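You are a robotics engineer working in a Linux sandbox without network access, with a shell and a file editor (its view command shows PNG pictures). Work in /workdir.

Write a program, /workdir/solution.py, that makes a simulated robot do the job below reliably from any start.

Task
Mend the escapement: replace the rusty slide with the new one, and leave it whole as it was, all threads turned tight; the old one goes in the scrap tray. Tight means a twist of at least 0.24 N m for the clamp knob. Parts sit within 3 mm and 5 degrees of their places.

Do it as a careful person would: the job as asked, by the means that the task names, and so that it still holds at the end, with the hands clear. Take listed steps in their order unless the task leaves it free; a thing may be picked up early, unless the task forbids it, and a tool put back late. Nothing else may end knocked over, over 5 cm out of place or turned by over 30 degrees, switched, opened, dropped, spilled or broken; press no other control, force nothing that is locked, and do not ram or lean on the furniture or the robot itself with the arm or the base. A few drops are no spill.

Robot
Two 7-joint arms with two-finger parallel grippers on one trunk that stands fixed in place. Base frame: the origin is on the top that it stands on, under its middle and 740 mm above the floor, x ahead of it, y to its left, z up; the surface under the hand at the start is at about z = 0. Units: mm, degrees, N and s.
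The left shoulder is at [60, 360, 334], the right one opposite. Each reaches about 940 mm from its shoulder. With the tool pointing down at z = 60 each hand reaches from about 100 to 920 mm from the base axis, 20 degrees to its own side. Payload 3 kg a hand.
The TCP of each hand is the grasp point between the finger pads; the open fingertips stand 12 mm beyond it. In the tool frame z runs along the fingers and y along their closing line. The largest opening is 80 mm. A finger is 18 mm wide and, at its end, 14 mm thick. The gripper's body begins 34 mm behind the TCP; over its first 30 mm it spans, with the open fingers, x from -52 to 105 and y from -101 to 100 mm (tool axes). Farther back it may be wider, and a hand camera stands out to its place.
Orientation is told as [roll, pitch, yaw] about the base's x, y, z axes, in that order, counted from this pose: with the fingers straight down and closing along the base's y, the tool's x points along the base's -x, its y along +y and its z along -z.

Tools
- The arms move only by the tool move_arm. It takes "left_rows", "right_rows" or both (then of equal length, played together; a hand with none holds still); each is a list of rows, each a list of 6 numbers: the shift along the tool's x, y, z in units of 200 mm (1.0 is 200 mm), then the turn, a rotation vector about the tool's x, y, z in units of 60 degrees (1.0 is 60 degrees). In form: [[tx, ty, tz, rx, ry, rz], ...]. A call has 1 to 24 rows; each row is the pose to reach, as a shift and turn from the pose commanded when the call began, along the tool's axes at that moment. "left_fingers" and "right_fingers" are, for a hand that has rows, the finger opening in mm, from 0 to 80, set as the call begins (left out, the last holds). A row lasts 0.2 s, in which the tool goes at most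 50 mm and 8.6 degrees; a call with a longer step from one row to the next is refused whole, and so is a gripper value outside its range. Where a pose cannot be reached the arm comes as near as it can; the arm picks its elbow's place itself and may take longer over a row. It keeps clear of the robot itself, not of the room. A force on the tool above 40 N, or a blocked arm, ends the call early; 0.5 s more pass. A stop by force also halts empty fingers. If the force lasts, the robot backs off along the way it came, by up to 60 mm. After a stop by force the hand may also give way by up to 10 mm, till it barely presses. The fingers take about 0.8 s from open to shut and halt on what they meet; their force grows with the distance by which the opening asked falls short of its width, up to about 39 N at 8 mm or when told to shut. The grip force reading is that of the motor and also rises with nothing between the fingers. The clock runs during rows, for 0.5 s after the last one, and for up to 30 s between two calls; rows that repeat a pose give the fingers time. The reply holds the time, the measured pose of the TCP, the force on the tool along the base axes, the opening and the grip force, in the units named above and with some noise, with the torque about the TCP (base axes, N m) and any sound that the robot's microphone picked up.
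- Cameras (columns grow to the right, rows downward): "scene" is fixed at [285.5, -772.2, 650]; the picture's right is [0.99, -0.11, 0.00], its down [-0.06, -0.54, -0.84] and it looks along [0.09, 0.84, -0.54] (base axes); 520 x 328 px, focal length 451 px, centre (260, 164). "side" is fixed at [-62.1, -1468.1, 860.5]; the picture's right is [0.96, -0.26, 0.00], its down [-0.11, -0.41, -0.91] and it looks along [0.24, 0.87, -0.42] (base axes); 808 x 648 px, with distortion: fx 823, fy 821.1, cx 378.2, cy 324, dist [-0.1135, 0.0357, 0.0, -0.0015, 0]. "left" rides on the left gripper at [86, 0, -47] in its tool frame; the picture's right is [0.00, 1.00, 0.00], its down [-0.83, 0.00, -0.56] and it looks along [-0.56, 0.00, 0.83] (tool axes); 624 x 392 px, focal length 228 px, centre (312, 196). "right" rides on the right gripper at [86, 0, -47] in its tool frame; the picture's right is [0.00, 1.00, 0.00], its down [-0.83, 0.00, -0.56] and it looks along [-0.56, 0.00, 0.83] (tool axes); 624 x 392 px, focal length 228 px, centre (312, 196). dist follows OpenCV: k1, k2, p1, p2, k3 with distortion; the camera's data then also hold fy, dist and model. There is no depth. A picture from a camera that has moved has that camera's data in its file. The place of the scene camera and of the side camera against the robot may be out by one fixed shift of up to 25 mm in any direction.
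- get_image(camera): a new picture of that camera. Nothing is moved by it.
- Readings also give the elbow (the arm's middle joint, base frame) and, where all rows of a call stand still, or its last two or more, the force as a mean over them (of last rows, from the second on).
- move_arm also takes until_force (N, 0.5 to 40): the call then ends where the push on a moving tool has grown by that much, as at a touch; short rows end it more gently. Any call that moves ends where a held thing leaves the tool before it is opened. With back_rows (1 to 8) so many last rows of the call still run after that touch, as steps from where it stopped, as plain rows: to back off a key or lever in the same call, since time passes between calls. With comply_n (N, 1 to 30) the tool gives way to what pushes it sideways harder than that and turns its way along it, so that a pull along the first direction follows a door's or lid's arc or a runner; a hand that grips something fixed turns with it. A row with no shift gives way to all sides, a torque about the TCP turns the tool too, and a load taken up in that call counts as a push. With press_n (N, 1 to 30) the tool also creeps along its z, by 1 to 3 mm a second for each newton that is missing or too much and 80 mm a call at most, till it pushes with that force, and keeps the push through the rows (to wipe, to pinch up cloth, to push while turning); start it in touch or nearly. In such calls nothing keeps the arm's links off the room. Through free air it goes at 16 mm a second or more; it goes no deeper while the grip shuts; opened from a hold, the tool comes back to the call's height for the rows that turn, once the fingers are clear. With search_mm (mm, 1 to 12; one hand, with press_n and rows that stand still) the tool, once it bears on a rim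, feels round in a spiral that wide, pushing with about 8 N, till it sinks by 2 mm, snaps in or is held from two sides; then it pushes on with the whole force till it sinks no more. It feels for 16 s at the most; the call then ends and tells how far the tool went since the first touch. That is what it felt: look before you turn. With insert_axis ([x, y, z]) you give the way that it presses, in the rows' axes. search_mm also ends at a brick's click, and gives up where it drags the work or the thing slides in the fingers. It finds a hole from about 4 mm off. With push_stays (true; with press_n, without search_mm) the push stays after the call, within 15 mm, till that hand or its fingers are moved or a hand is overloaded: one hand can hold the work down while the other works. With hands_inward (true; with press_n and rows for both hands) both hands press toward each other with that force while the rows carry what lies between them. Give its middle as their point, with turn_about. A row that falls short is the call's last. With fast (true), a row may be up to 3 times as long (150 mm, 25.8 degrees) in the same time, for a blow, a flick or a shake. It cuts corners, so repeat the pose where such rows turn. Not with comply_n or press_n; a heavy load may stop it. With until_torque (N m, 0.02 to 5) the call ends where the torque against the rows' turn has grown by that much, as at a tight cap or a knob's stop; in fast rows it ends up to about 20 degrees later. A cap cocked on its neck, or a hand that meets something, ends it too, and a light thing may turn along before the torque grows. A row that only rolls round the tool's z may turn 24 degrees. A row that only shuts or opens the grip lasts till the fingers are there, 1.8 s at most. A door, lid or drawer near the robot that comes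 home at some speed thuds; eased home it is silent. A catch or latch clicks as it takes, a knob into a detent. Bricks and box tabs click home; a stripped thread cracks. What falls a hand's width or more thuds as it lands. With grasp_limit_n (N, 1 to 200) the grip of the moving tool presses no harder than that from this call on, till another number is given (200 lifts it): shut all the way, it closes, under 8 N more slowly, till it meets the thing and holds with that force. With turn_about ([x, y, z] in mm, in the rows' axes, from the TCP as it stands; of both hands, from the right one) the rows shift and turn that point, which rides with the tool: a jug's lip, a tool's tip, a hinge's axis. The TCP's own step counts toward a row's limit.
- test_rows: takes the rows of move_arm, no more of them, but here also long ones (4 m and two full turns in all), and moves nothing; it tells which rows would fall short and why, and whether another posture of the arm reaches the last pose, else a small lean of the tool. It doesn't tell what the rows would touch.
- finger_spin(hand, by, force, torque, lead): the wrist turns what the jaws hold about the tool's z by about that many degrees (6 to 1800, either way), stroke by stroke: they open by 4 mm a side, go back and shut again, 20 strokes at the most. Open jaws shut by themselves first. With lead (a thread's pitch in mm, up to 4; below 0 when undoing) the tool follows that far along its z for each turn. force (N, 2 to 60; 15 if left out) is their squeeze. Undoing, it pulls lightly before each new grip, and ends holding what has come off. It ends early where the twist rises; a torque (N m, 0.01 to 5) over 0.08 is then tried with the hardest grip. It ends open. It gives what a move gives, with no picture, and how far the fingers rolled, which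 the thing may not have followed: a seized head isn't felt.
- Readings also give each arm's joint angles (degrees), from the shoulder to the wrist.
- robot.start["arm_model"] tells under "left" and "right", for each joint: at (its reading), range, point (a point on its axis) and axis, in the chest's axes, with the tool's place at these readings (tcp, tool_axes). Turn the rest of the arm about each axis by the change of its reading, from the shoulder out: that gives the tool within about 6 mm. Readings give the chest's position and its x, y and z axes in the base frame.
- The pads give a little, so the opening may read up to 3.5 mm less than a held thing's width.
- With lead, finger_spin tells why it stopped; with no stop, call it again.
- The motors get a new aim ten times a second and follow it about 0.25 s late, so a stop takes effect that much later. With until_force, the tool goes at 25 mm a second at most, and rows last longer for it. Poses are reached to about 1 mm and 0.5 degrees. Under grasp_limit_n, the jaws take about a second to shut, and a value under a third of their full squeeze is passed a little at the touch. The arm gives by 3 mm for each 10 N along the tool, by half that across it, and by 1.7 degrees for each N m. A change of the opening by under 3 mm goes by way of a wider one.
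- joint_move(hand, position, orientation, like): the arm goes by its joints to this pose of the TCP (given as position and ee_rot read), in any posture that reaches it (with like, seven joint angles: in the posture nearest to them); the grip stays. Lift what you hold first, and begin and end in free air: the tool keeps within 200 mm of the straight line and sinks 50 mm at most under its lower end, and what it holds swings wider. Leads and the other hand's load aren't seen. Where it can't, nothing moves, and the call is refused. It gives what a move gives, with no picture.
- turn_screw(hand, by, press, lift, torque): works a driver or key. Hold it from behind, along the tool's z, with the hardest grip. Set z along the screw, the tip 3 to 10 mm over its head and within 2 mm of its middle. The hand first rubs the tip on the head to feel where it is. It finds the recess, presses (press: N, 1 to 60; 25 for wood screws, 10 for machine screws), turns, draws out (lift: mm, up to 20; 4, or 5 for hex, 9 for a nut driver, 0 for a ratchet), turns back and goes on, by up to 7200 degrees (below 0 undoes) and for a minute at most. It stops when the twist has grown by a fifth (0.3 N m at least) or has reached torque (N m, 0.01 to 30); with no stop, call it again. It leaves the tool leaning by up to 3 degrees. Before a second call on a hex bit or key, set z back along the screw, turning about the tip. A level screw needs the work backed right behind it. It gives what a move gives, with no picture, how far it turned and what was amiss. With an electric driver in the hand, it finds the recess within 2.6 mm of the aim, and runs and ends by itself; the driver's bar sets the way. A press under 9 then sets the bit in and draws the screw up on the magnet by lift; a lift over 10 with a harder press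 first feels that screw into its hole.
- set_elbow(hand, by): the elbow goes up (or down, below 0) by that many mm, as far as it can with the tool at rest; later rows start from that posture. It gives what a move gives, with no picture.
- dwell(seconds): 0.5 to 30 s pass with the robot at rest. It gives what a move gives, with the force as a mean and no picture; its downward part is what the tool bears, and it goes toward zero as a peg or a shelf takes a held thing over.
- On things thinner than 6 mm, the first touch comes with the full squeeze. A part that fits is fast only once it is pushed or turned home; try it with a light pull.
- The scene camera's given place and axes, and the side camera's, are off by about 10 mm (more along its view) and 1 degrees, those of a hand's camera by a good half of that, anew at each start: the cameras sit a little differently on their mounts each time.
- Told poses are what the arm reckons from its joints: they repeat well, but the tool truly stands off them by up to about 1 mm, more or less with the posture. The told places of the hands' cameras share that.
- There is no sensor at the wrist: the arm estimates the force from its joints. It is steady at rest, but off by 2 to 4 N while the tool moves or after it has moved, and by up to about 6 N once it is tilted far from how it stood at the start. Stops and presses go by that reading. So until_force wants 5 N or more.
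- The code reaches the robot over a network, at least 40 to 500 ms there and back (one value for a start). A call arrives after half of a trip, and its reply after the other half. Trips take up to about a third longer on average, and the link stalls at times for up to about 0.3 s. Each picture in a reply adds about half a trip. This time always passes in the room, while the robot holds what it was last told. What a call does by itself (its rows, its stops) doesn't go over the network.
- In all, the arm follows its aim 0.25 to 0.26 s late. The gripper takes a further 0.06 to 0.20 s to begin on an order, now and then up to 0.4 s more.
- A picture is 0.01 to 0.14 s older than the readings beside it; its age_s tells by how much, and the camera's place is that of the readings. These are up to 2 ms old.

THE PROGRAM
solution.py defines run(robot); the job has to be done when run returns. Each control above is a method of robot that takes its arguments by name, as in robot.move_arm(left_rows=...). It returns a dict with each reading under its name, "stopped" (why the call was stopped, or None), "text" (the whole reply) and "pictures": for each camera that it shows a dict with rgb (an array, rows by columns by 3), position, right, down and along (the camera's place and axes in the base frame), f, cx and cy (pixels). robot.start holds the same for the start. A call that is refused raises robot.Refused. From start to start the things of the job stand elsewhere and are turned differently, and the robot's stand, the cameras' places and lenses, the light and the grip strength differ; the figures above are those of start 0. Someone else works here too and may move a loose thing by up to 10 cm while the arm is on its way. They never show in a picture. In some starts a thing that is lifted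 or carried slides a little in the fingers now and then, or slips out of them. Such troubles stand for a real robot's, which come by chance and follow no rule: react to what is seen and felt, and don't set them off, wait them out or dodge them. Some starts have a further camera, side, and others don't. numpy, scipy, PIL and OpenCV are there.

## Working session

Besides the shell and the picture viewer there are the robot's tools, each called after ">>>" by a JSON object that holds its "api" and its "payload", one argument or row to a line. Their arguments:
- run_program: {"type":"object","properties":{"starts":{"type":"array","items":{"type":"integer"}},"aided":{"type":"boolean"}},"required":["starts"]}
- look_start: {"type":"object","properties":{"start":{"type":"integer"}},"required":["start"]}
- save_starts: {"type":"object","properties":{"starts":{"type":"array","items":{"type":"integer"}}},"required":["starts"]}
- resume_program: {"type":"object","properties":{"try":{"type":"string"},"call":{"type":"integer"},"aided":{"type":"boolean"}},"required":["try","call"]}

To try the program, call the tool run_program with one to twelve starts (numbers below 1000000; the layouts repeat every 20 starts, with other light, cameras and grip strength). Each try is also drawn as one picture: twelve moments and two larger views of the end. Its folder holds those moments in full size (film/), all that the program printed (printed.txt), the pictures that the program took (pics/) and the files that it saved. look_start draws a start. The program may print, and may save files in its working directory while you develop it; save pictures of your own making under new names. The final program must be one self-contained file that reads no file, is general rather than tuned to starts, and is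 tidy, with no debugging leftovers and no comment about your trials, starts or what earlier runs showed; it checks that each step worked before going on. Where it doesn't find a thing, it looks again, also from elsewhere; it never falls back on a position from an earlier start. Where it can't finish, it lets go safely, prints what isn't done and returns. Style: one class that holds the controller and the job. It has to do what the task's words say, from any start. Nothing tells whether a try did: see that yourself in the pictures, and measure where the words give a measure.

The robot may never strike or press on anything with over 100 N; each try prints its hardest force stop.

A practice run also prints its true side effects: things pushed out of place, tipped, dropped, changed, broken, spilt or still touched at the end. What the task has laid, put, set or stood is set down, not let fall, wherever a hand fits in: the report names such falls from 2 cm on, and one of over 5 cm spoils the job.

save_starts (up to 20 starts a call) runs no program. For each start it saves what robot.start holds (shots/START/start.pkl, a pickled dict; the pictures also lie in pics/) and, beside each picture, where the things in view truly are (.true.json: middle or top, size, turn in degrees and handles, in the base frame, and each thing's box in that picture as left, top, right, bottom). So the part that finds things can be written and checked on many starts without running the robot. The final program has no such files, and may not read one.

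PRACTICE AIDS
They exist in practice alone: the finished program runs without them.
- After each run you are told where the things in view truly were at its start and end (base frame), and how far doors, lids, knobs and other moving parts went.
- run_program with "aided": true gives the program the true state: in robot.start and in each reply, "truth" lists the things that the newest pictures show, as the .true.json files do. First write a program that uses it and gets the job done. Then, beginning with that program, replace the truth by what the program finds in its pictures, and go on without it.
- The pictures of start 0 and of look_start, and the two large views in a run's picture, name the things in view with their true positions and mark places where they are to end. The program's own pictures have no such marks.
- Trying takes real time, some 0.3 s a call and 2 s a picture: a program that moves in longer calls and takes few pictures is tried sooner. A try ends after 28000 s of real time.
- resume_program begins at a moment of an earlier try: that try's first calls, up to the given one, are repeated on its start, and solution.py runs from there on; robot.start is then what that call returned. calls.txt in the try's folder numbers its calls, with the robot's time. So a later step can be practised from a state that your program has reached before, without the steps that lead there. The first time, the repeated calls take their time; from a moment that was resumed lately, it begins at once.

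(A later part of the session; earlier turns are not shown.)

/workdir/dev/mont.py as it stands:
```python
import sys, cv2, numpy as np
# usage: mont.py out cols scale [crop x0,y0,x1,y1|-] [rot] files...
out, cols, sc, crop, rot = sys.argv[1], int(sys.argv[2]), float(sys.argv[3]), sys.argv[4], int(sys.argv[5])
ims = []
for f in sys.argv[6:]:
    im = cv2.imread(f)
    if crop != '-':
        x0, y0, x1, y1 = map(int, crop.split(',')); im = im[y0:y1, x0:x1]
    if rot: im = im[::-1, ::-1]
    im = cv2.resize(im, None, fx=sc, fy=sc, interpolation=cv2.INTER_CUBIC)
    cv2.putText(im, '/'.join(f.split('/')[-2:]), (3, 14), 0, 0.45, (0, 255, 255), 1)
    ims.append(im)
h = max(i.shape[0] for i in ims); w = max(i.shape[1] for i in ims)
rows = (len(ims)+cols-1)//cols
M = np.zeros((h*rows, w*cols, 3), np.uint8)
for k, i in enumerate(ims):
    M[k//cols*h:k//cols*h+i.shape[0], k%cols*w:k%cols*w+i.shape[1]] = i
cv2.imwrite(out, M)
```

```bash
cd /workdir && python3 dev/mont.py v/m.png 3 1.0 - 0 runs/012_start14/{sv0,sv1,sv2,right0,right1,right2,left1,left2,left3,left4,ns0,ns1}.png; python3 - <<'E'
import json,glob
for s in range(20):
    T={}
    for f in glob.glob(f'shots/{s}/pics/*.true.json'):
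        for t in json.load(open(f))['things']:
            if 'centre' in t: T[t['name']]=t
    k=T['cover plate']['centre']; n=T.get('new slide'); l=T['leaflet']
    print(s,k[:2],'new',n and (n['centre'][:2],n['yaw']), 'rel', n and (n['centre'][0]-k[0],n['centre'][1]-k[1]),'leaf',l['centre'][:2],l['yaw'], [n for n in T if n not in ('cover plate','new slide','leaflet','clamp knob','scrap tray')])
E
```

```text
0 [240.0, -20.0] new ([241.0, -173.0], 3.0) rel (1.0, -153.0) leaf [447.0, 195.0] -74.0 []
1 [290.0, -120.0] new ([279.0, -323.0], 171.0) rel (-11.0, -203.0) leaf [542.0, 139.0] -100.0 ['rusty slide']
2 [340.0, -70.0] new ([475.0, -187.0], 31.0) rel (135.0, -117.0) leaf [528.0, 249.0] -90.0 []
3 [340.0, -20.0] new ([229.0, -144.0], -158.0) rel (-111.0, -124.0) leaf [563.0, 333.0] -87.0 ['rusty slide']
4 [240.0, -20.0] new ([264.0, -176.0], 158.0) rel (24.0, -156.0) leaf [453.0, 176.0] -98.0 ['rusty slide']
5 [340.0, -120.0] new ([299.0, -251.0], -170.0) rel (-41.0, -131.0) leaf [575.0, 288.0] -84.0 ['rusty slide']
6 [290.0, -70.0] new ([456.0, -118.0], -114.0) rel (166.0, -48.0) leaf [536.0, 185.0] -84.0 []
7 [290.0, -120.0] new ([266.0, -273.0], -148.0) rel (-24.0, -153.0) leaf [561.0, 135.0] -102.0 ['rusty slide']
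8 [340.0, -120.0] new ([433.0, -275.0], 39.0) rel (93.0, -155.0) leaf [591.0, 163.0] -94.0 []
9 [290.0, 30.0] new ([478.0, 17.0], 80.0) rel (188.0, -13.0) leaf [546.0, 322.0] -73.0 ['rusty slide']
10 [240.0, 30.0] new ([196.0, -137.0], 143.0) rel (-44.0, -167.0) leaf [484.0, 296.0] -95.0 ['rusty slide']
11 [340.0, -120.0] new ([477.0, -128.0], 116.0) rel (137.0, -8.0) leaf [597.0, 230.0] -80.0 []
12 [240.0, 30.0] new ([188.0, -239.0], 158.0) rel (-52.0, -269.0) leaf [483.0, 292.0] -81.0 []
13 [340.0, -20.0] new ([184.0, -173.0], 70.0) rel (-156.0, -153.0) leaf [536.0, 328.0] -73.0 []
14 [240.0, -120.0] new ([226.0, -318.0], -179.0) rel (-14.0, -198.0) leaf [509.0, 152.0] -104.0 []
15 [290.0, -70.0] new ([180.0, -165.0], 155.0) rel (-110.0, -95.0) leaf [573.0, 124.0] -84.0 []
16 [290.0, -120.0] new ([417.0, -81.0], -63.0) rel (127.0, 39.0) leaf [483.0, 236.0] -92.0 []
17 [240.0, -70.0] new ([355.0, -215.0], -85.0) rel (115.0, -145.0) leaf [482.0, 126.0] -82.0 ['rusty slide']
18 [340.0, -20.0] new ([533.0, -27.0], -96.0) rel (193.0, -7.0) leaf [541.0, 253.0] -86.0 []
19 [290.0, -20.0] new ([136.0, -97.0], 22.0) rel (-154.0, -77.0) leaf [507.0, 389.0] -86.0 []
```

View /workdir/v/m.png

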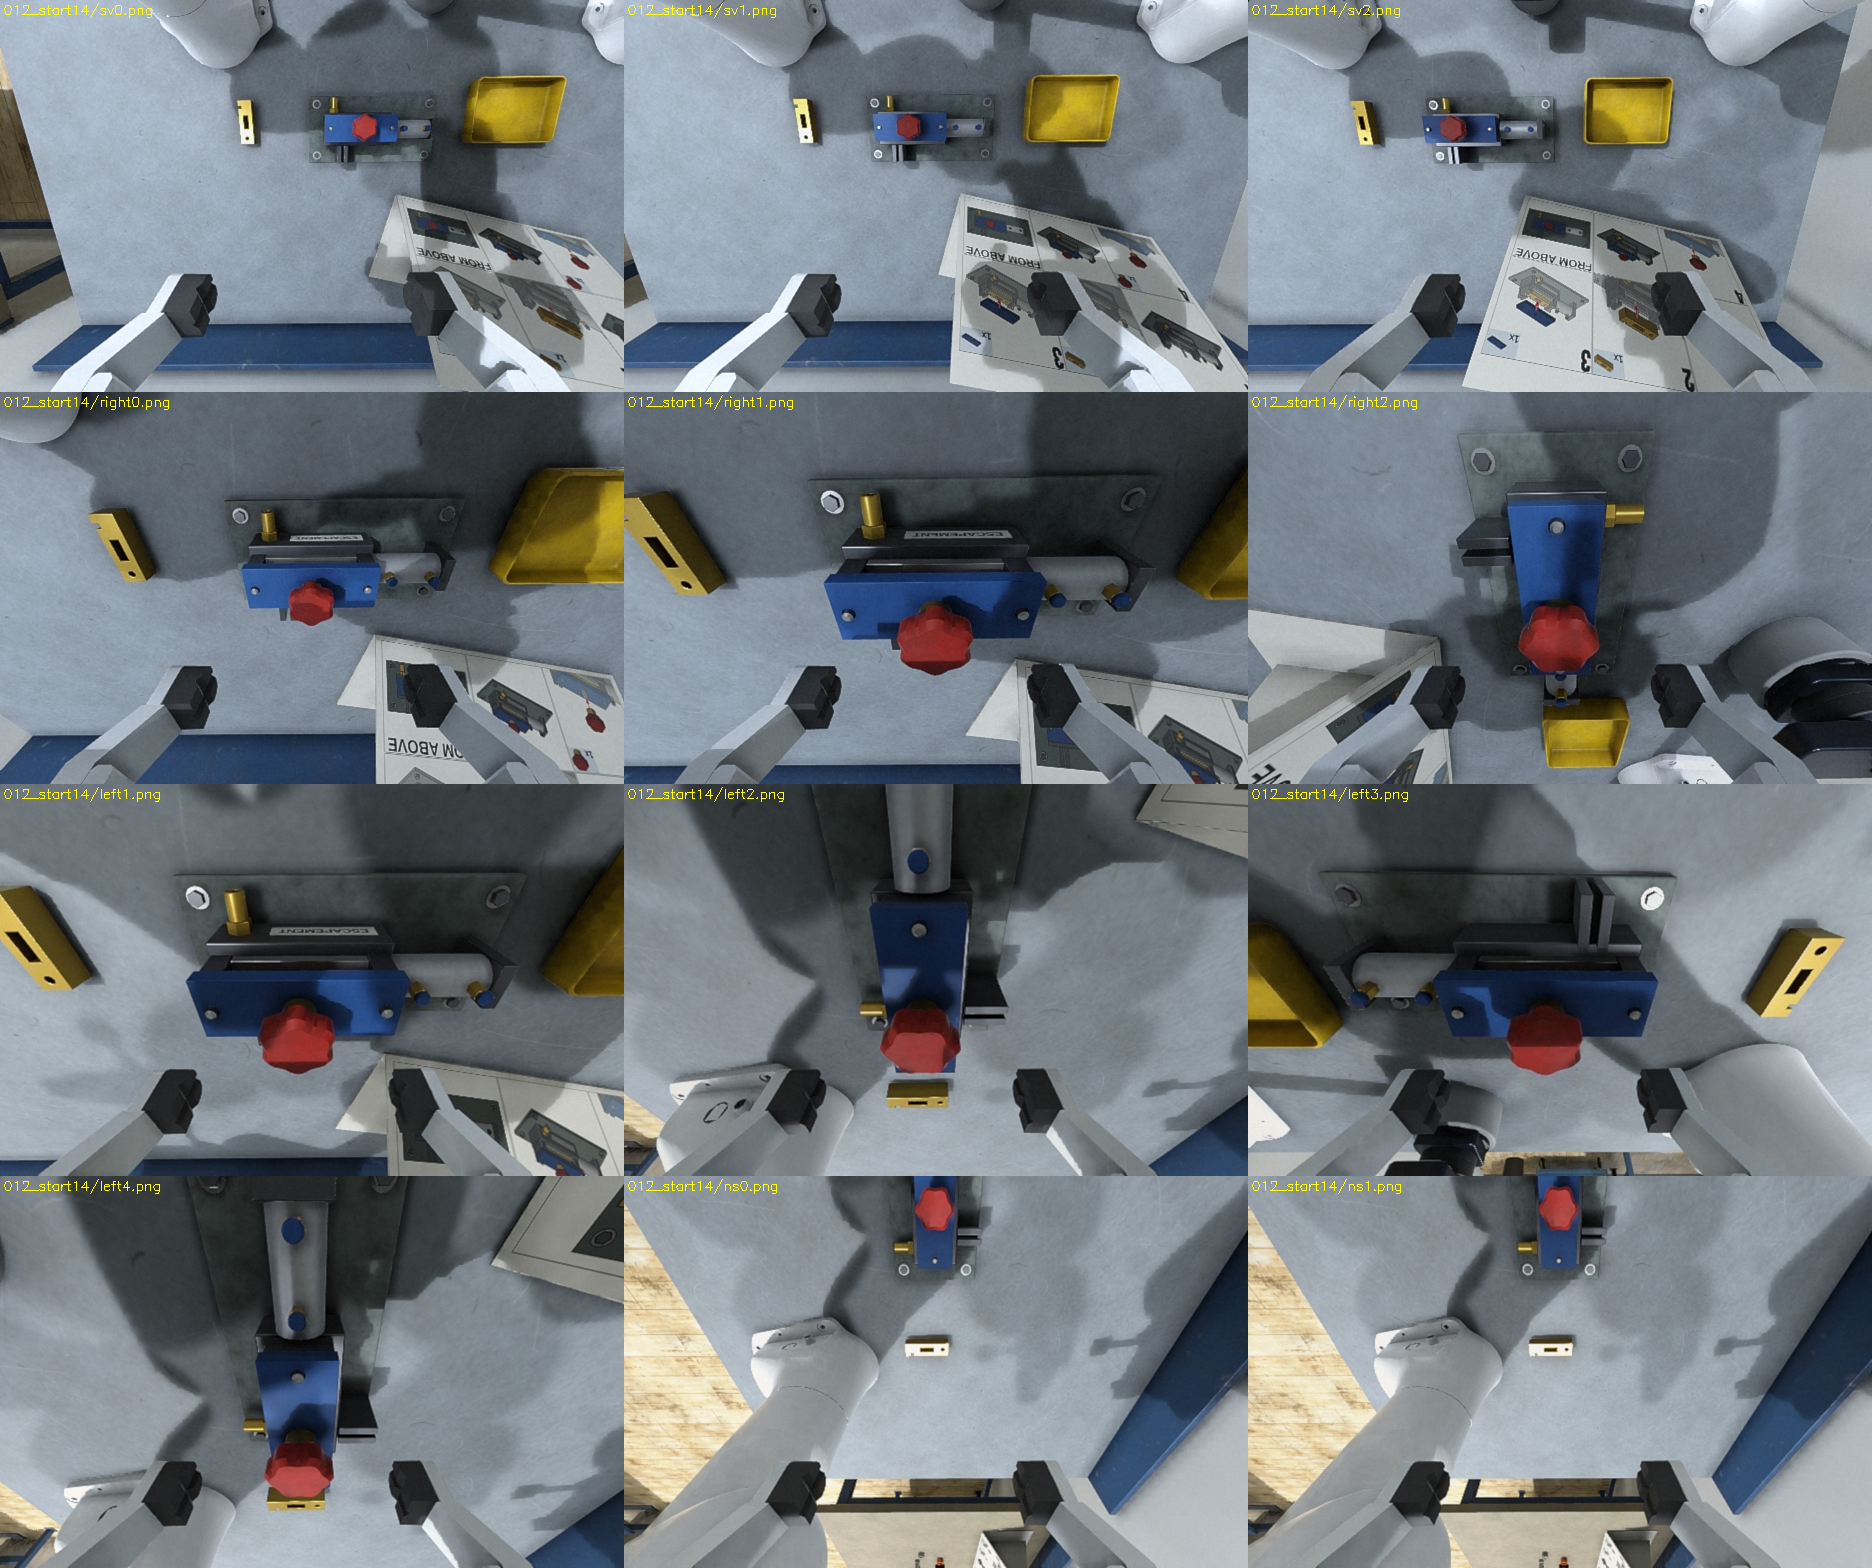

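```bash
cd /workdir && tail -12 runs/012_start14/printed.txt | cut -c1-330; python3 - <<'E'
import pickle, numpy as np
d=pickle.load(open('runs/012_start14/left2.pkl','rb'))
print({k:(v if k!='rgb' else v.shape) for k,v in d['pic'].items()})
print(d['truth'])
s=pickle.load(open('runs/012_start14/start.pkl','rb'))
print(s.keys()); print(s['arm_model'])
for n in (14,21,22,29,32,36,38,39):
    s=pickle.load(open(f'runs/012_start{n}/start.pkl','rb'))
    print(n,[(c,s['pictures'][c]['rgb'].shape,round(s['pictures'][c]['f']),s['pictures'][c].get('dist')) for c in s['pictures']], s['left_position'], s['right_position'])
E
python3 dev/mont.py v/m.png 4 1.0 100,0,560,392 0 runs/012_start{21,22,29,32}/sv1.png runs/012_start{21,22,29,32}/right1.png runs/012_start{21,22,29,32}/left2.png runs/012_start{21,22,29,32}/ns1.png
```

```text
J right [24.7, -42.9, 43.8, 173.1, 39.1, 47.9, 31.2] [-119.9, -380.1, 605.9] [0.3 0.  0.4]
J right [14.1, -20.4, 50.9, 172.2, 38.0, 25.9, 28.1] [-14.8, -312.9, 648.0] [-0.9 -0.2 -0.2]
J right [27.1, -16.8, 33.5, 172.9, 23.7, 23.3, -52.2] [17.1, -331.1, 656.1] [0.7 0.7 0. ]
J right [34.1, -16.1, 24.9, 173.8, 19.5, 21.7, -139.2] [27.0, -340.0, 658.2] [-0.3 -0.5 -0.6]
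J right [1.8, -33.1, 66.1, 173.5, 57.2, 36.5, -77.6] [-87.0, -289.3, 617.0] [0.2 0.3 0.5]
J elbow 30.6 [1.8, -33.1, 66.1, 173.5, 57.2, 36.4, -77.7] [-87.0, -289.3, 617.0] 0]]
head pan, tilt: [-16.8, 59.2]
J left [13.6, 8.9, 58.7, 136.1, -11.6, 39.6, 80.9] [132.0, 269.9, 640.0] [-0.1 -0.2  0.4]
J left [21.0, 21.3, 46.5, 133.6, -27.9, 34.8, 89.1] [194.9, 244.0, 607.9] [ 0.1 -0.2  0.4]
J left [6.7, 30.4, 60.7, 132.3, -43.3, 40.3, 9.5] [245.2, 265.8, 585.9] [ 0.2 -0.2  0.1]
J left [-2.7, 43.9, 71.3, 130.6, -58.6, 50.2, -70.9] [302.1, 292.9, 542.9] [-0.1  0.1  0. ]
J left [-0.2, 27.5, 64.8, 137.9, -42.9, 37.7, 8.0] [238.0, 286.0, 597.8] [ 0.  -0.1 -0.1]
{'position': array([239.7, -34.5, 172.9]), 'right': array([1.    , 0.0024, 0.0019]), 'down': array([ 0.001 , -0.8269,  0.5623]), 'along': array([ 0.003 , -0.5623, -0.8269]), 'f': 227.5, 'cx': 312.0, 'cy': 196.0, 'age_s': 0.116, 'rgb': (392, 624, 3)}
[{'name': 'new slide', 'centre': [226.0, -318.0, 10.0], 'size': [76.0, 24.0, 20.0], 'yaw': -179.0, 'tilt': 0, 'foot_top_z': [0.0, 20.0]}, {'name': 'cover plate', 'centre': [240.0, -120.0, 68.0], 'size': [116.0, 42.0, 10.0], 'yaw': -90.0, 'tilt': 0, 'foot_top_z': [63.0, 73.0]}, {'name': 'clamp knob', 'centre': [240.0, -120.0, 87.0], 'size': [36.0, 36.0, 29.0], 'yaw': -90.0, 'tilt': 0, 'foot_top_z': [72.0, 101.0]}, {'name': 'scrap tray', 'top': [210.0, 160.0, 4.0], 'size': [142.0, 102.0], 'yaw': -90.0}, {'name': 'scrap tray', 'centre': [210.0, 160.0, 15.0], 'size': [150.0, 110.0, 30.0], 'yaw': -90.0, 'tilt': 0, 'foot_top_z': [0.0, 30.0]}, {'name': 'leaflet', 'centre': [509.0, 152.0, 133.0], 'size': [420.0, 193.0, 265.0], 'yaw': -104.0, 'tilt': 0, 'foot_top_z': [0.0, 265.0]}]
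dict_keys(['stopped', 'text', 't', 'left_position', 'left_ee_rot', 'left_force', 'left_ft_torque', 'left_opening', 'left_gripper_force', 'left_joint angles', 'left_elbow', 'right_position', 'right_ee_rot', 'right_force', 'right_ft_torque', 'right_opening', 'right_gripper_force', 'right_joint angles', 'right_elbow', 'chest position', 'chest axes', 'head pan, tilt', 'truth', 'pictures', 'arm_model'])
{'left': {'at': [29.15, 29.13, 6.12, 83.8, -3.22, 67.23, 35.75], 'range': [[-164.0, 164.0], [-99.0, 99.0], [-164.0, 164.0], [6.0, 174.0], [-164.0, 164.0], [-33.0, 179.0], [-209.0, 119.0]], 'point': [[60.0, 360.0, 0.0], [60.0, 360.0, 0.0], [194.4, 285.1, 276.1], [252.7, 242.5, 236.1], [568.6, 20.8, 163.5], [568.6, 20.8, 163.5], [640.1, -30.6, 56.5]], 'axis': [[0.0, 0.0, -1.0], [0.4871, 0.8734, 0.0], [-0.4252, 0.2371, -0.8735], [0.5656, 0.8231, -0.0519], [-0.7484, 0.5387, 0.3869], [0.5842, 0.8116, -0.0001], [-0.0001, 0.0001, 1.0]], 'slides': [False, False, False, False, False, False, False], 'tcp': [640.1, -30.7, -43.5], 'tool_axes': [[-1.0, -0.0002, -0.0001], [-0.0002, 1.0, -0.0001], [0.0001, -0.0001, -1.0]]}, 'right': {'at': [-9.12, -34.76, 0.69, 152.18, 0.43, 62.54, -8.78], 'range': [[-164.0, 164.0], [-99.0, 99.0], [-164.0, 164.0], [6.0, 174.0], [-164.0, 164.0], [-33.0, 179.0], [-209.0, 119.0]], 'point': [[60.0, -360.0, 0.0], [60.0, -360.0, 0.0], [-117.9, -331.4, 259.6], [-50.8, -341.2, 306.7], [323.7, -398.3, 203.1], [323.7, -398.3, 203.1], [410.7, -411.7, 96.1]], 'axis': [[0.0, 0.0, 1.0], [0.1586, 0.9873, 0.0], [-0.563, 0.0904, 0.8215], [0.1488, 0.9888, -0.0068], [0.8773, -0.1352, -0.4605], [0.1523, 0.9883, -0.0001], [0.0007, -0.0002, -1.0]], 'slides': [False, False, False, False, False, False, False], 'tcp': [410.8, -411.7, -3.9], 'tool_axes': [[-1.0, -0.0003, -0.0007], [-0.0003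, 1.0, -0.0002], [0.0007, -0.0002, -1.0]]}}
14 [('scene', (328, 520, 3), 214, None), ('right', (392, 624, 3), 228, None), ('left', (392, 624, 3), 228, None), ('side', (648, 808, 3), 793, array([-0.1135,  0.0357,  0.    , -0.0015,  0.    ]))] [640.1, -30.3, 290.4] [410.9, -411.6, 330.0]
21 [('scene', (328, 520, 3), 247, None), ('right', (392, 624, 3), 228, None), ('left', (392, 624, 3), 228, None), ('side', (648, 808, 3), 774, array([-0.1135,  0.0357,  0.    , -0.0015,  0.    ]))] [557.3, 53.8, 307.4] [457.7, -395.6, 365.8]
22 [('scene', (328, 520, 3), 251, None), ('right', (392, 624, 3), 228, None), ('left', (392, 624, 3), 228, None), ('side', (648, 808, 3), 762, array([-0.1135,  0.0357,  0.    , -0.0015,  0.    ]))] [573.4, 242.1, 341.0] [596.9, -279.1, 369.4]
29 [('scene', (328, 520, 3), 451, None), ('right', (392, 624, 3), 228, None), ('left', (392, 624, 3), 228, None), ('side', (648, 808, 3), 823, array([-0.1135,  0.0357,  0.    , -0.0015,  0.    ]))] [443.6, 318.1, 339.9] [482.2, -53.6, 377.9]
32 [('scene', (328, 520, 3), 225, None), ('right', (392, 624, 3), 228, None), ('left', (392, 624, 3), 228, None), ('side', (648, 808, 3), 740, array([-0.1135,  0.0357,  0.    , -0.0015,  0.    ]))] [450.3, 261.3, 387.0] [573.4, -359.9, 240.6]
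36 [('scene', (328, 520, 3), 246, None), ('right', (392, 624, 3), 228, None), ('left', (392, 624, 3), 228, None), ('side', (648, 808, 3), 823, array([-0.1135,  0.0357,  0.    , -0.0015,  0.    ]))] [520.5, 102.4, 328.5] [601.0, -328.0, 363.5]
38 [('scene', (328, 520, 3), 419, None), ('right', (392, 624, 3), 228, None), ('left', (392, 624, 3), 228, None), ('side', (648, 808, 3), 768, array([-0.1135,  0.0357,  0.    , -0.0015,  0.    ]))] [561.4, 276.5, 347.1] [526.4, -147.2, 333.7]
39 [('scene', (328, 520, 3), 344, None), ('right', (392, 624, 3), 228, None), ('left', (392, 624, 3), 228, None), ('side', (648, 808, 3), 678, array([-0.1135,  0.0357,  0.    , -0.0015,  0.    ]))] [521.2, 233.3, 335.6] [632.9, -170.7, 325.1][ WARN:0@0.143] global loadsave.cpp:275 findDecoder imread_('runs/012_start22/ns1.png'): can't open/read file: check file path/integrity
Traceback (most recent call last):
  File "/workdir/dev/mont.py", line 8, in <module>
    x0, y0, x1, y1 = map(int, crop.split(',')); im = im[y0:y1, x0:x1]
                                                     ~~^^^^^^^^^^^^^^
TypeError: 'NoneType' object is not subscriptable
```

View /workdir/v/m.png

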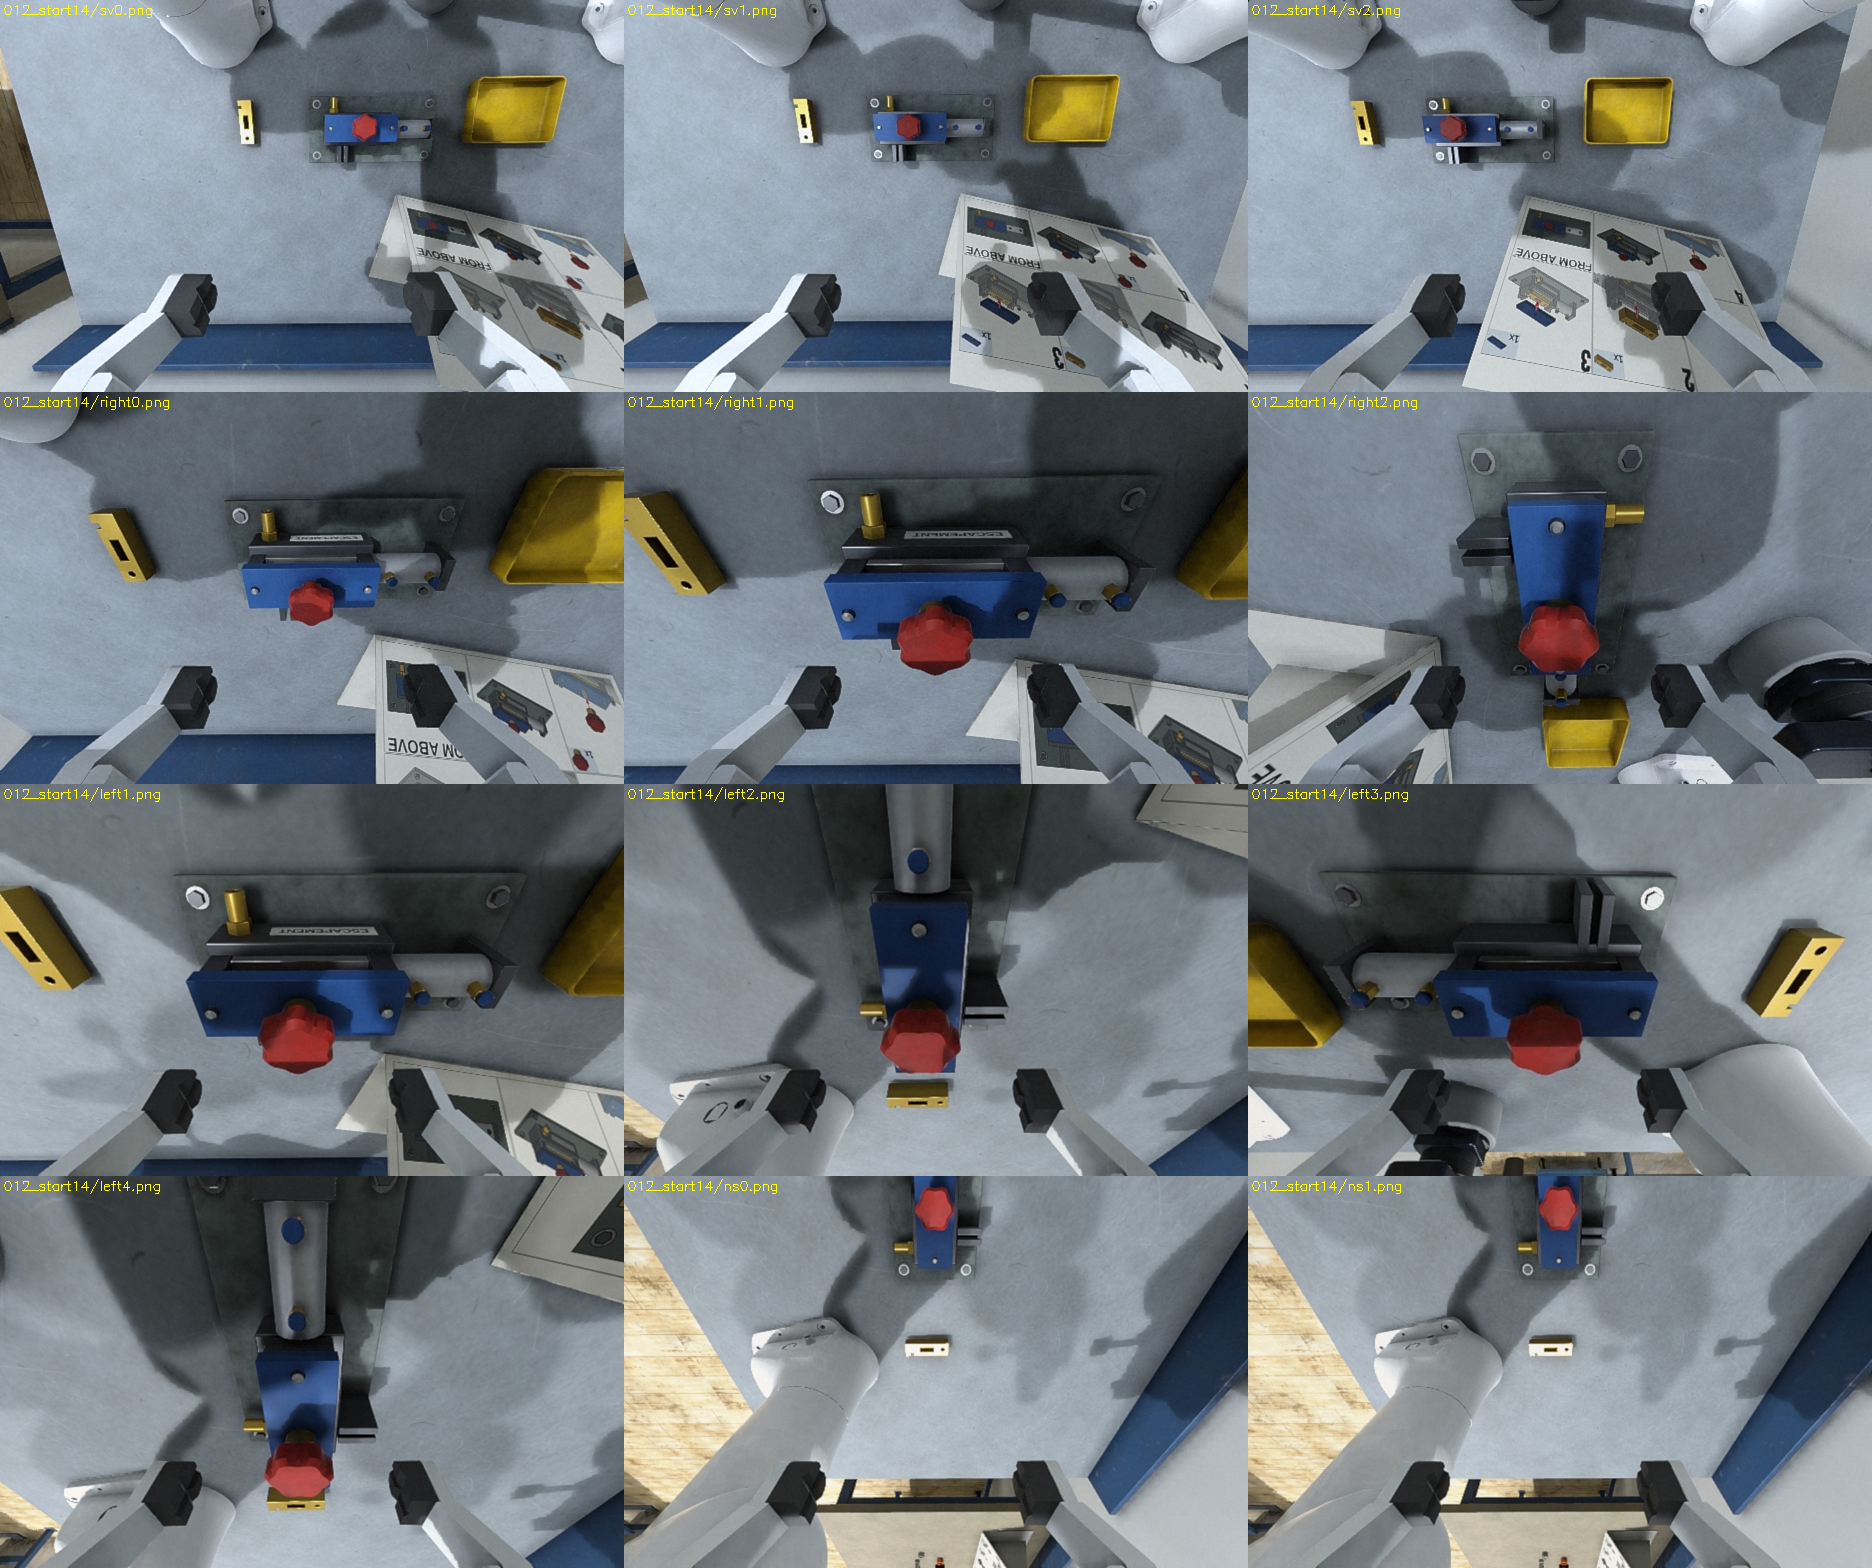

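```bash
cd /workdir && cat > dev/col.py <<'E'
import pickle, numpy as np, cv2, sys
def chroma(rgb):
    f = cv2.GaussianBlur(rgb.astype(np.float32), (0,0), 0.7) + 6
    L = np.log(f)
    u = L[...,0]-L[...,1]; v = L[...,2]-L[...,1]
    return u-np.median(u), v-np.median(v), f
if __name__=='__main__':
    import itertools
    def P(d,p):
        c=d['pic']; q=np.array(p)-c['position']; z=q@c['along']; return int(round(c['cx']+c['f']*(q@c['right'])/z)), int(round(c['cy']+c['f']*(q@c['down'])/z))
    for n in (14,21,22,29,32,36,38,39):
        T=pickle.load(open(f'runs/012_start{n}/truth.pkl','rb')); K=np.array(T['cover plate']['centre'][:2]+[0]); S=T['new slide']
        out=[]
        for nm in ('sv1','left0','right0'):
            d=pickle.load(open(f'runs/012_start{n}/{nm}.pkl','rb')); u,v,f=chroma(d['pic']['rgb'])
            a=np.radians(S['yaw']); 
            s=''
            for tag,p in (('cov',K+[0,33,73]),('knob',K+[0,0,101]),('sl',np.array(S['centre'])+[-20*np.cos(a),-20*np.sin(a),10]),('tray',K+[-30,280,4])):
                x,y=P(d,p)
                if 0<=x<624 and 0<=y<392: s+=f' {tag} {u[y,x]:5.2f} {v[y,x]:5.2f} {f[y,x].max():3.0f} |'
            print(n,nm.ljust(6),np.median(f.reshape(-1,3),0).round(),s)
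E
python3 dev/col.py; python3 dev/mont.py v/m.png 4 1.0 100,0,560,330 0 runs/012_start{21,22,29,32}/sv1.png runs/012_start{21,22,29,32}/left1.png runs/012_start{36,38,39,14}/sv1.png runs/012_start{36,38,39,14}/right1.png
```

```text
14 sv1    [138. 148. 157.]  cov -0.37  0.48 103 | knob  0.99 -0.07 129 | sl  0.07 -0.08 250 | tray  0.22 -1.63 209 |
14 left0  [112. 118. 120.]  cov -0.48  0.49 125 | knob  1.13 -0.13 180 | sl  0.25 -1.13  90 | tray  0.30 -1.42 111 |
14 right0 [101. 109. 119.]  cov -0.51  0.48 157 | knob  1.14 -0.11 119 | sl  0.23 -0.80 177 | tray  0.29 -1.64 133 |
21 sv1    [169. 169. 162.]  cov -0.37  0.45  96 | knob  0.94 -0.11 196 | sl  0.01  0.01 261 | tray  0.22 -1.59 236 |
21 left0  [101. 101.  96.]  cov -0.37  0.44  53 | knob  1.08 -0.14  80 | sl  0.20 -0.82 197 | tray  0.29 -1.44  97 |
21 right0 [126. 121. 110.]  cov -0.48  0.48 156 | knob  1.16 -0.14 138 | sl  0.19 -0.82 219 | tray  0.28 -1.56 150 |
22 sv1    [147. 143. 135.]  cov -0.43  0.46 113 | knob  0.99 -0.13 184 | sl  0.19 -0.62 203 | tray  0.24 -1.87 191 |
22 left0  [123. 118. 108.]  cov -0.42  0.49  94 | knob  1.24 -0.16 140 | sl  0.23 -0.98 129 | tray  0.30 -1.39 121 |
22 right0 [133. 128. 118.]  cov -0.43  0.47  86 | knob  1.04 -0.10 134 | sl  0.13 -0.34 172 | tray  0.25 -1.80 171 |
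29 sv1    [135. 140. 149.]  cov -0.49  0.46 150 | knob  1.11 -0.12 146 | sl  0.23 -0.84  98 | tray  0.24 -1.44 179 |
29 left0  [102. 105. 113.]  cov -0.50  0.46 139 | knob  1.09 -0.12 113 | sl  0.09 -0.18 140 | tray  0.28 -1.66 120 |
29 right0 [119. 124. 130.]  cov -0.45  0.47  69 | knob  1.24 -0.16  88 | sl  0.26 -0.91  79 | tray  0.24 -1.38 173 |
32 sv1    [125. 130. 130.]  cov -0.50  0.48 137 | knob  1.17 -0.16 155 | sl  0.09 -0.47 193 | tray  0.23 -1.60 179 |
32 left0  [103. 118. 126.]  cov -0.41  0.47 101 | knob  1.15 -0.15 112 | sl  0.22 -0.79 186 | tray  0.28 -1.46  92 |
32 right0 [115. 121. 118.]  cov -0.43  0.46  94 | knob  1.19 -0.14 118 | sl  0.17 -0.59 179 | tray  0.22 -1.66 193 |
36 sv1    [157. 159. 154.]  cov -0.38  0.45 102 | knob  0.99 -0.09 147 | sl  0.21 -0.83 196 | tray  0.23 -1.73 222 |
36 left0  [130. 130. 123.]  cov -0.45  0.50 109 | knob  1.15 -0.14 107 | sl  0.37 -1.09  61 | tray  0.30 -1.49 127 |
36 right0 [126. 128. 125.]  cov -0.49  0.47 168 | knob  1.13 -0.13 149 | sl  0.22 -0.89 178 | tray  0.29 -1.58 144 |
38 sv1    [161. 168. 168.]  cov -0.39  0.46  72 | knob  1.10 -0.12 128 | sl  0.21 -0.82 178 | tray  0.24 -1.79 218 |
38 left0  [121. 109. 103.]  cov -0.50  0.48 139 | knob  1.18 -0.21 147 | sl  0.21 -0.77 155 | tray  0.32 -1.50 103 |
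38 right0 [131. 134. 123.]  cov -0.45  0.50 106 | knob  1.15 -0.12 133 | sl  0.21 -0.70 155 | tray  0.22 -1.81 217 |
39 sv1    [124. 131. 136.]  cov -0.46  0.47  94 | knob  1.15 -0.16 107 | sl  0.26 -0.85 111 | tray  0.25 -1.64 166 |
39 left0  [104. 109. 112.]  cov -0.53  0.57  81 | knob  1.11 -0.15 111 | tray  0.30 -1.51 105 |
39 right0 [102. 109. 112.]  cov -0.52  0.49  76 | knob  1.16 -0.10 103 | tray  0.25 -1.52 175 |
```

View /workdir/v/m.png

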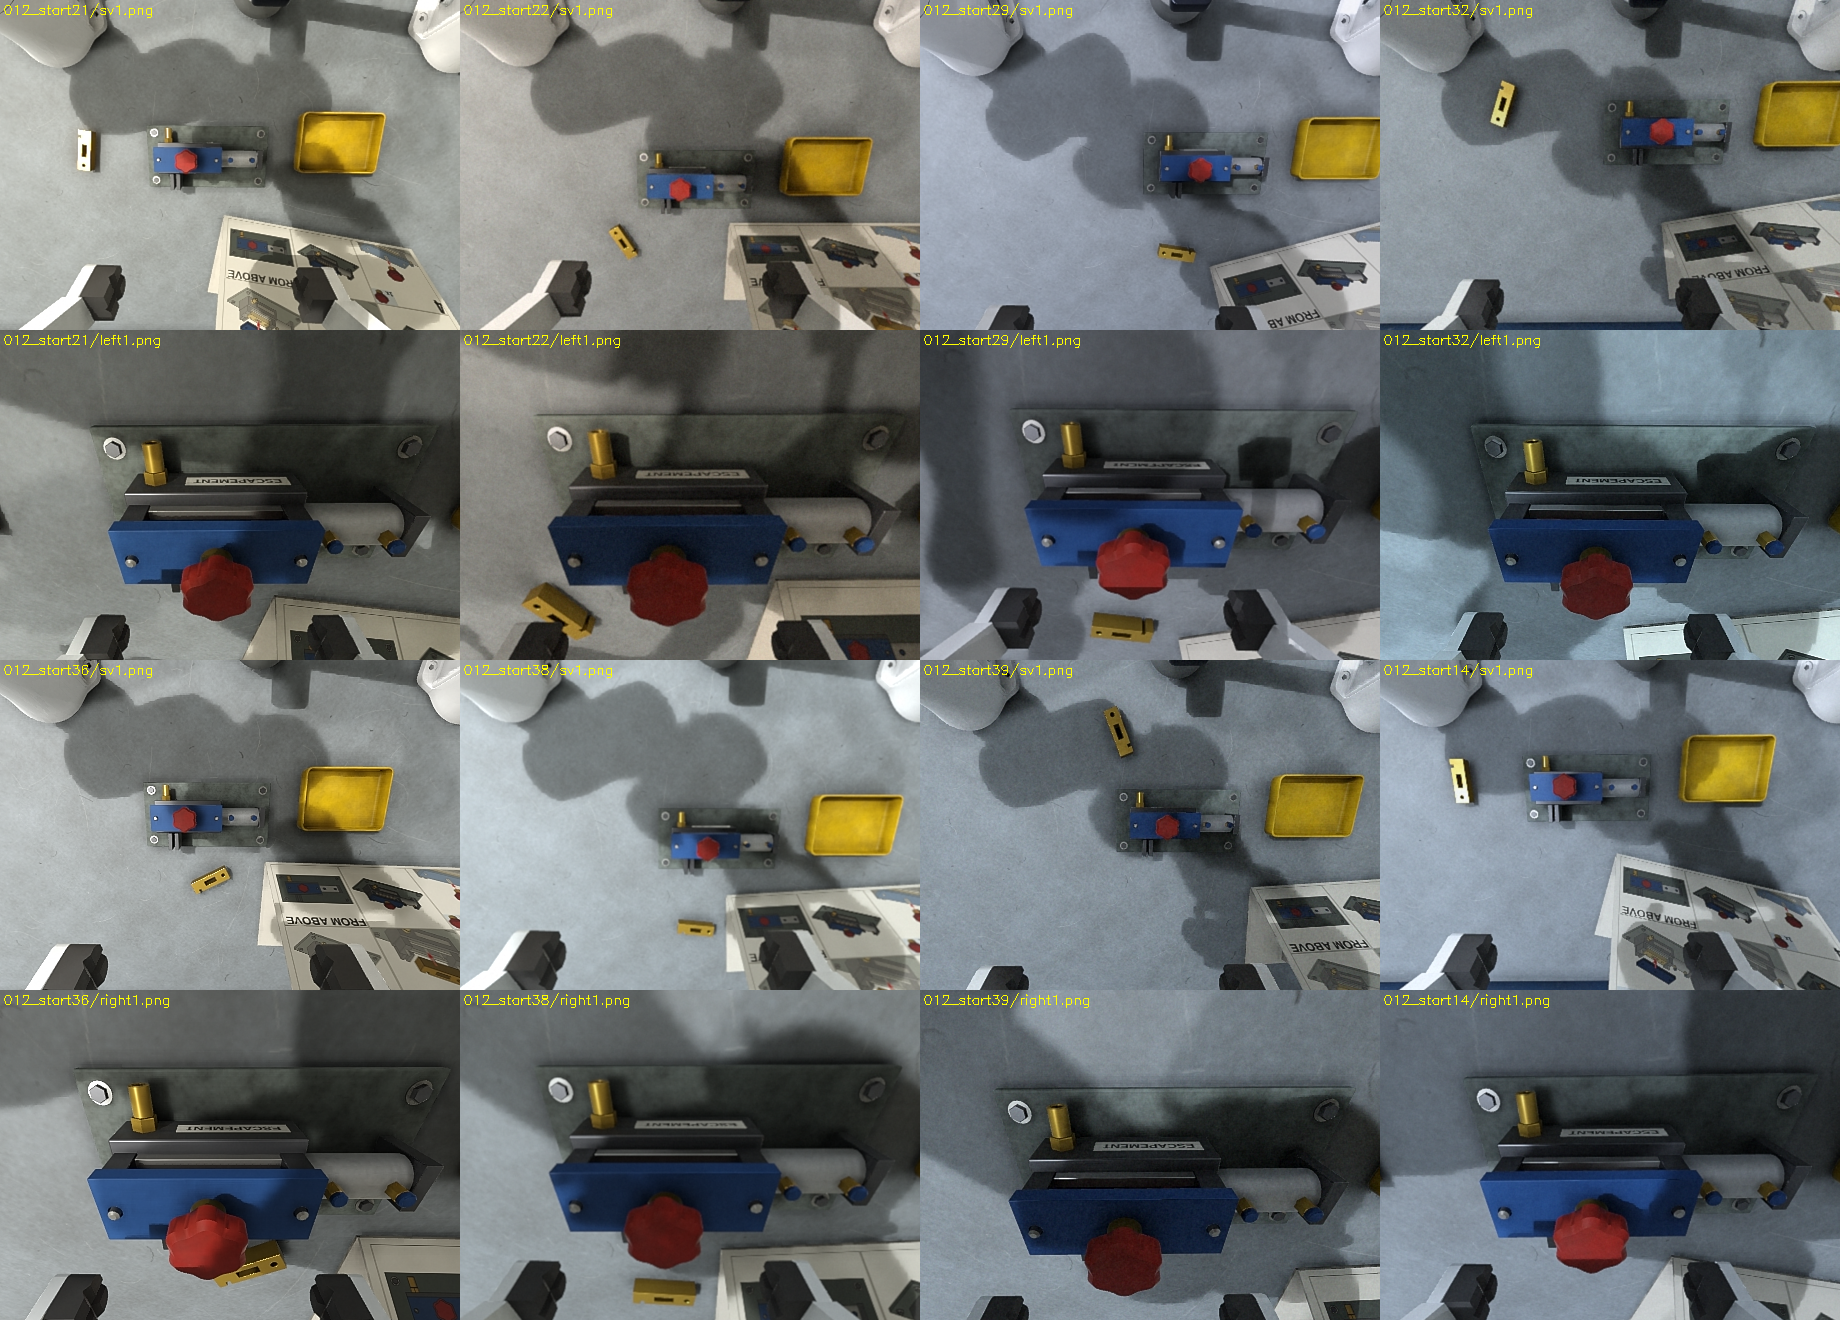

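```bash
cd /workdir && ls runs/00[3-9]_start0/*.png runs/01[01]_start0/*.png | grep -v film | tr '\n' ' '; python3 dev/mont.py v/m.png 4 1.1 110,0,514,392 0 runs/005_start0/a1.png runs/006_start0/{k0,k1,c1,c2,c4,i0,i1}.png runs/007_start0/{r0,r1,r4,i0}.png runs/008_start0/{n0,n1,n2}.png runs/009_start0/k1.png
```

```text
runs/003_start0/a0.png runs/003_start0/a1.png runs/003_start0/a2.png runs/003_start0/s2.png runs/004_start0/a0.png runs/005_start0/a0.png runs/005_start0/a1.png runs/005_start0/s1.png runs/005_start0/s2.png runs/006_start0/c0.png runs/006_start0/c1.png runs/006_start0/c2.png runs/006_start0/c3.png runs/006_start0/c4.png runs/006_start0/c5.png runs/006_start0/i0.png runs/006_start0/i1.png runs/006_start0/i2.png runs/006_start0/i3.png runs/006_start0/k0.png runs/006_start0/k1.png runs/006_start0/s1.png runs/007_start0/i0.png runs/007_start0/i1.png runs/007_start0/i2.png runs/007_start0/i3.png runs/007_start0/n0.png runs/007_start0/n1.png runs/007_start0/n2.png runs/007_start0/n3.png runs/007_start0/n4.png runs/007_start0/r0.png runs/007_start0/r1.png runs/007_start0/r2.png runs/007_start0/r3.png runs/007_start0/r4.png runs/007_start0/s0.png runs/008_start0/n0.png runs/008_start0/n1.png runs/008_start0/n2.png runs/008_start0/s0.png runs/008_start0/s1.png runs/009_start0/a0.png runs/009_start0/a1.png runs/009_start0/c2.png runs/009_start0/k0.png runs/009_start0/k1.png runs/009_start0/k2.png runs/009_start0/k3.png 
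```

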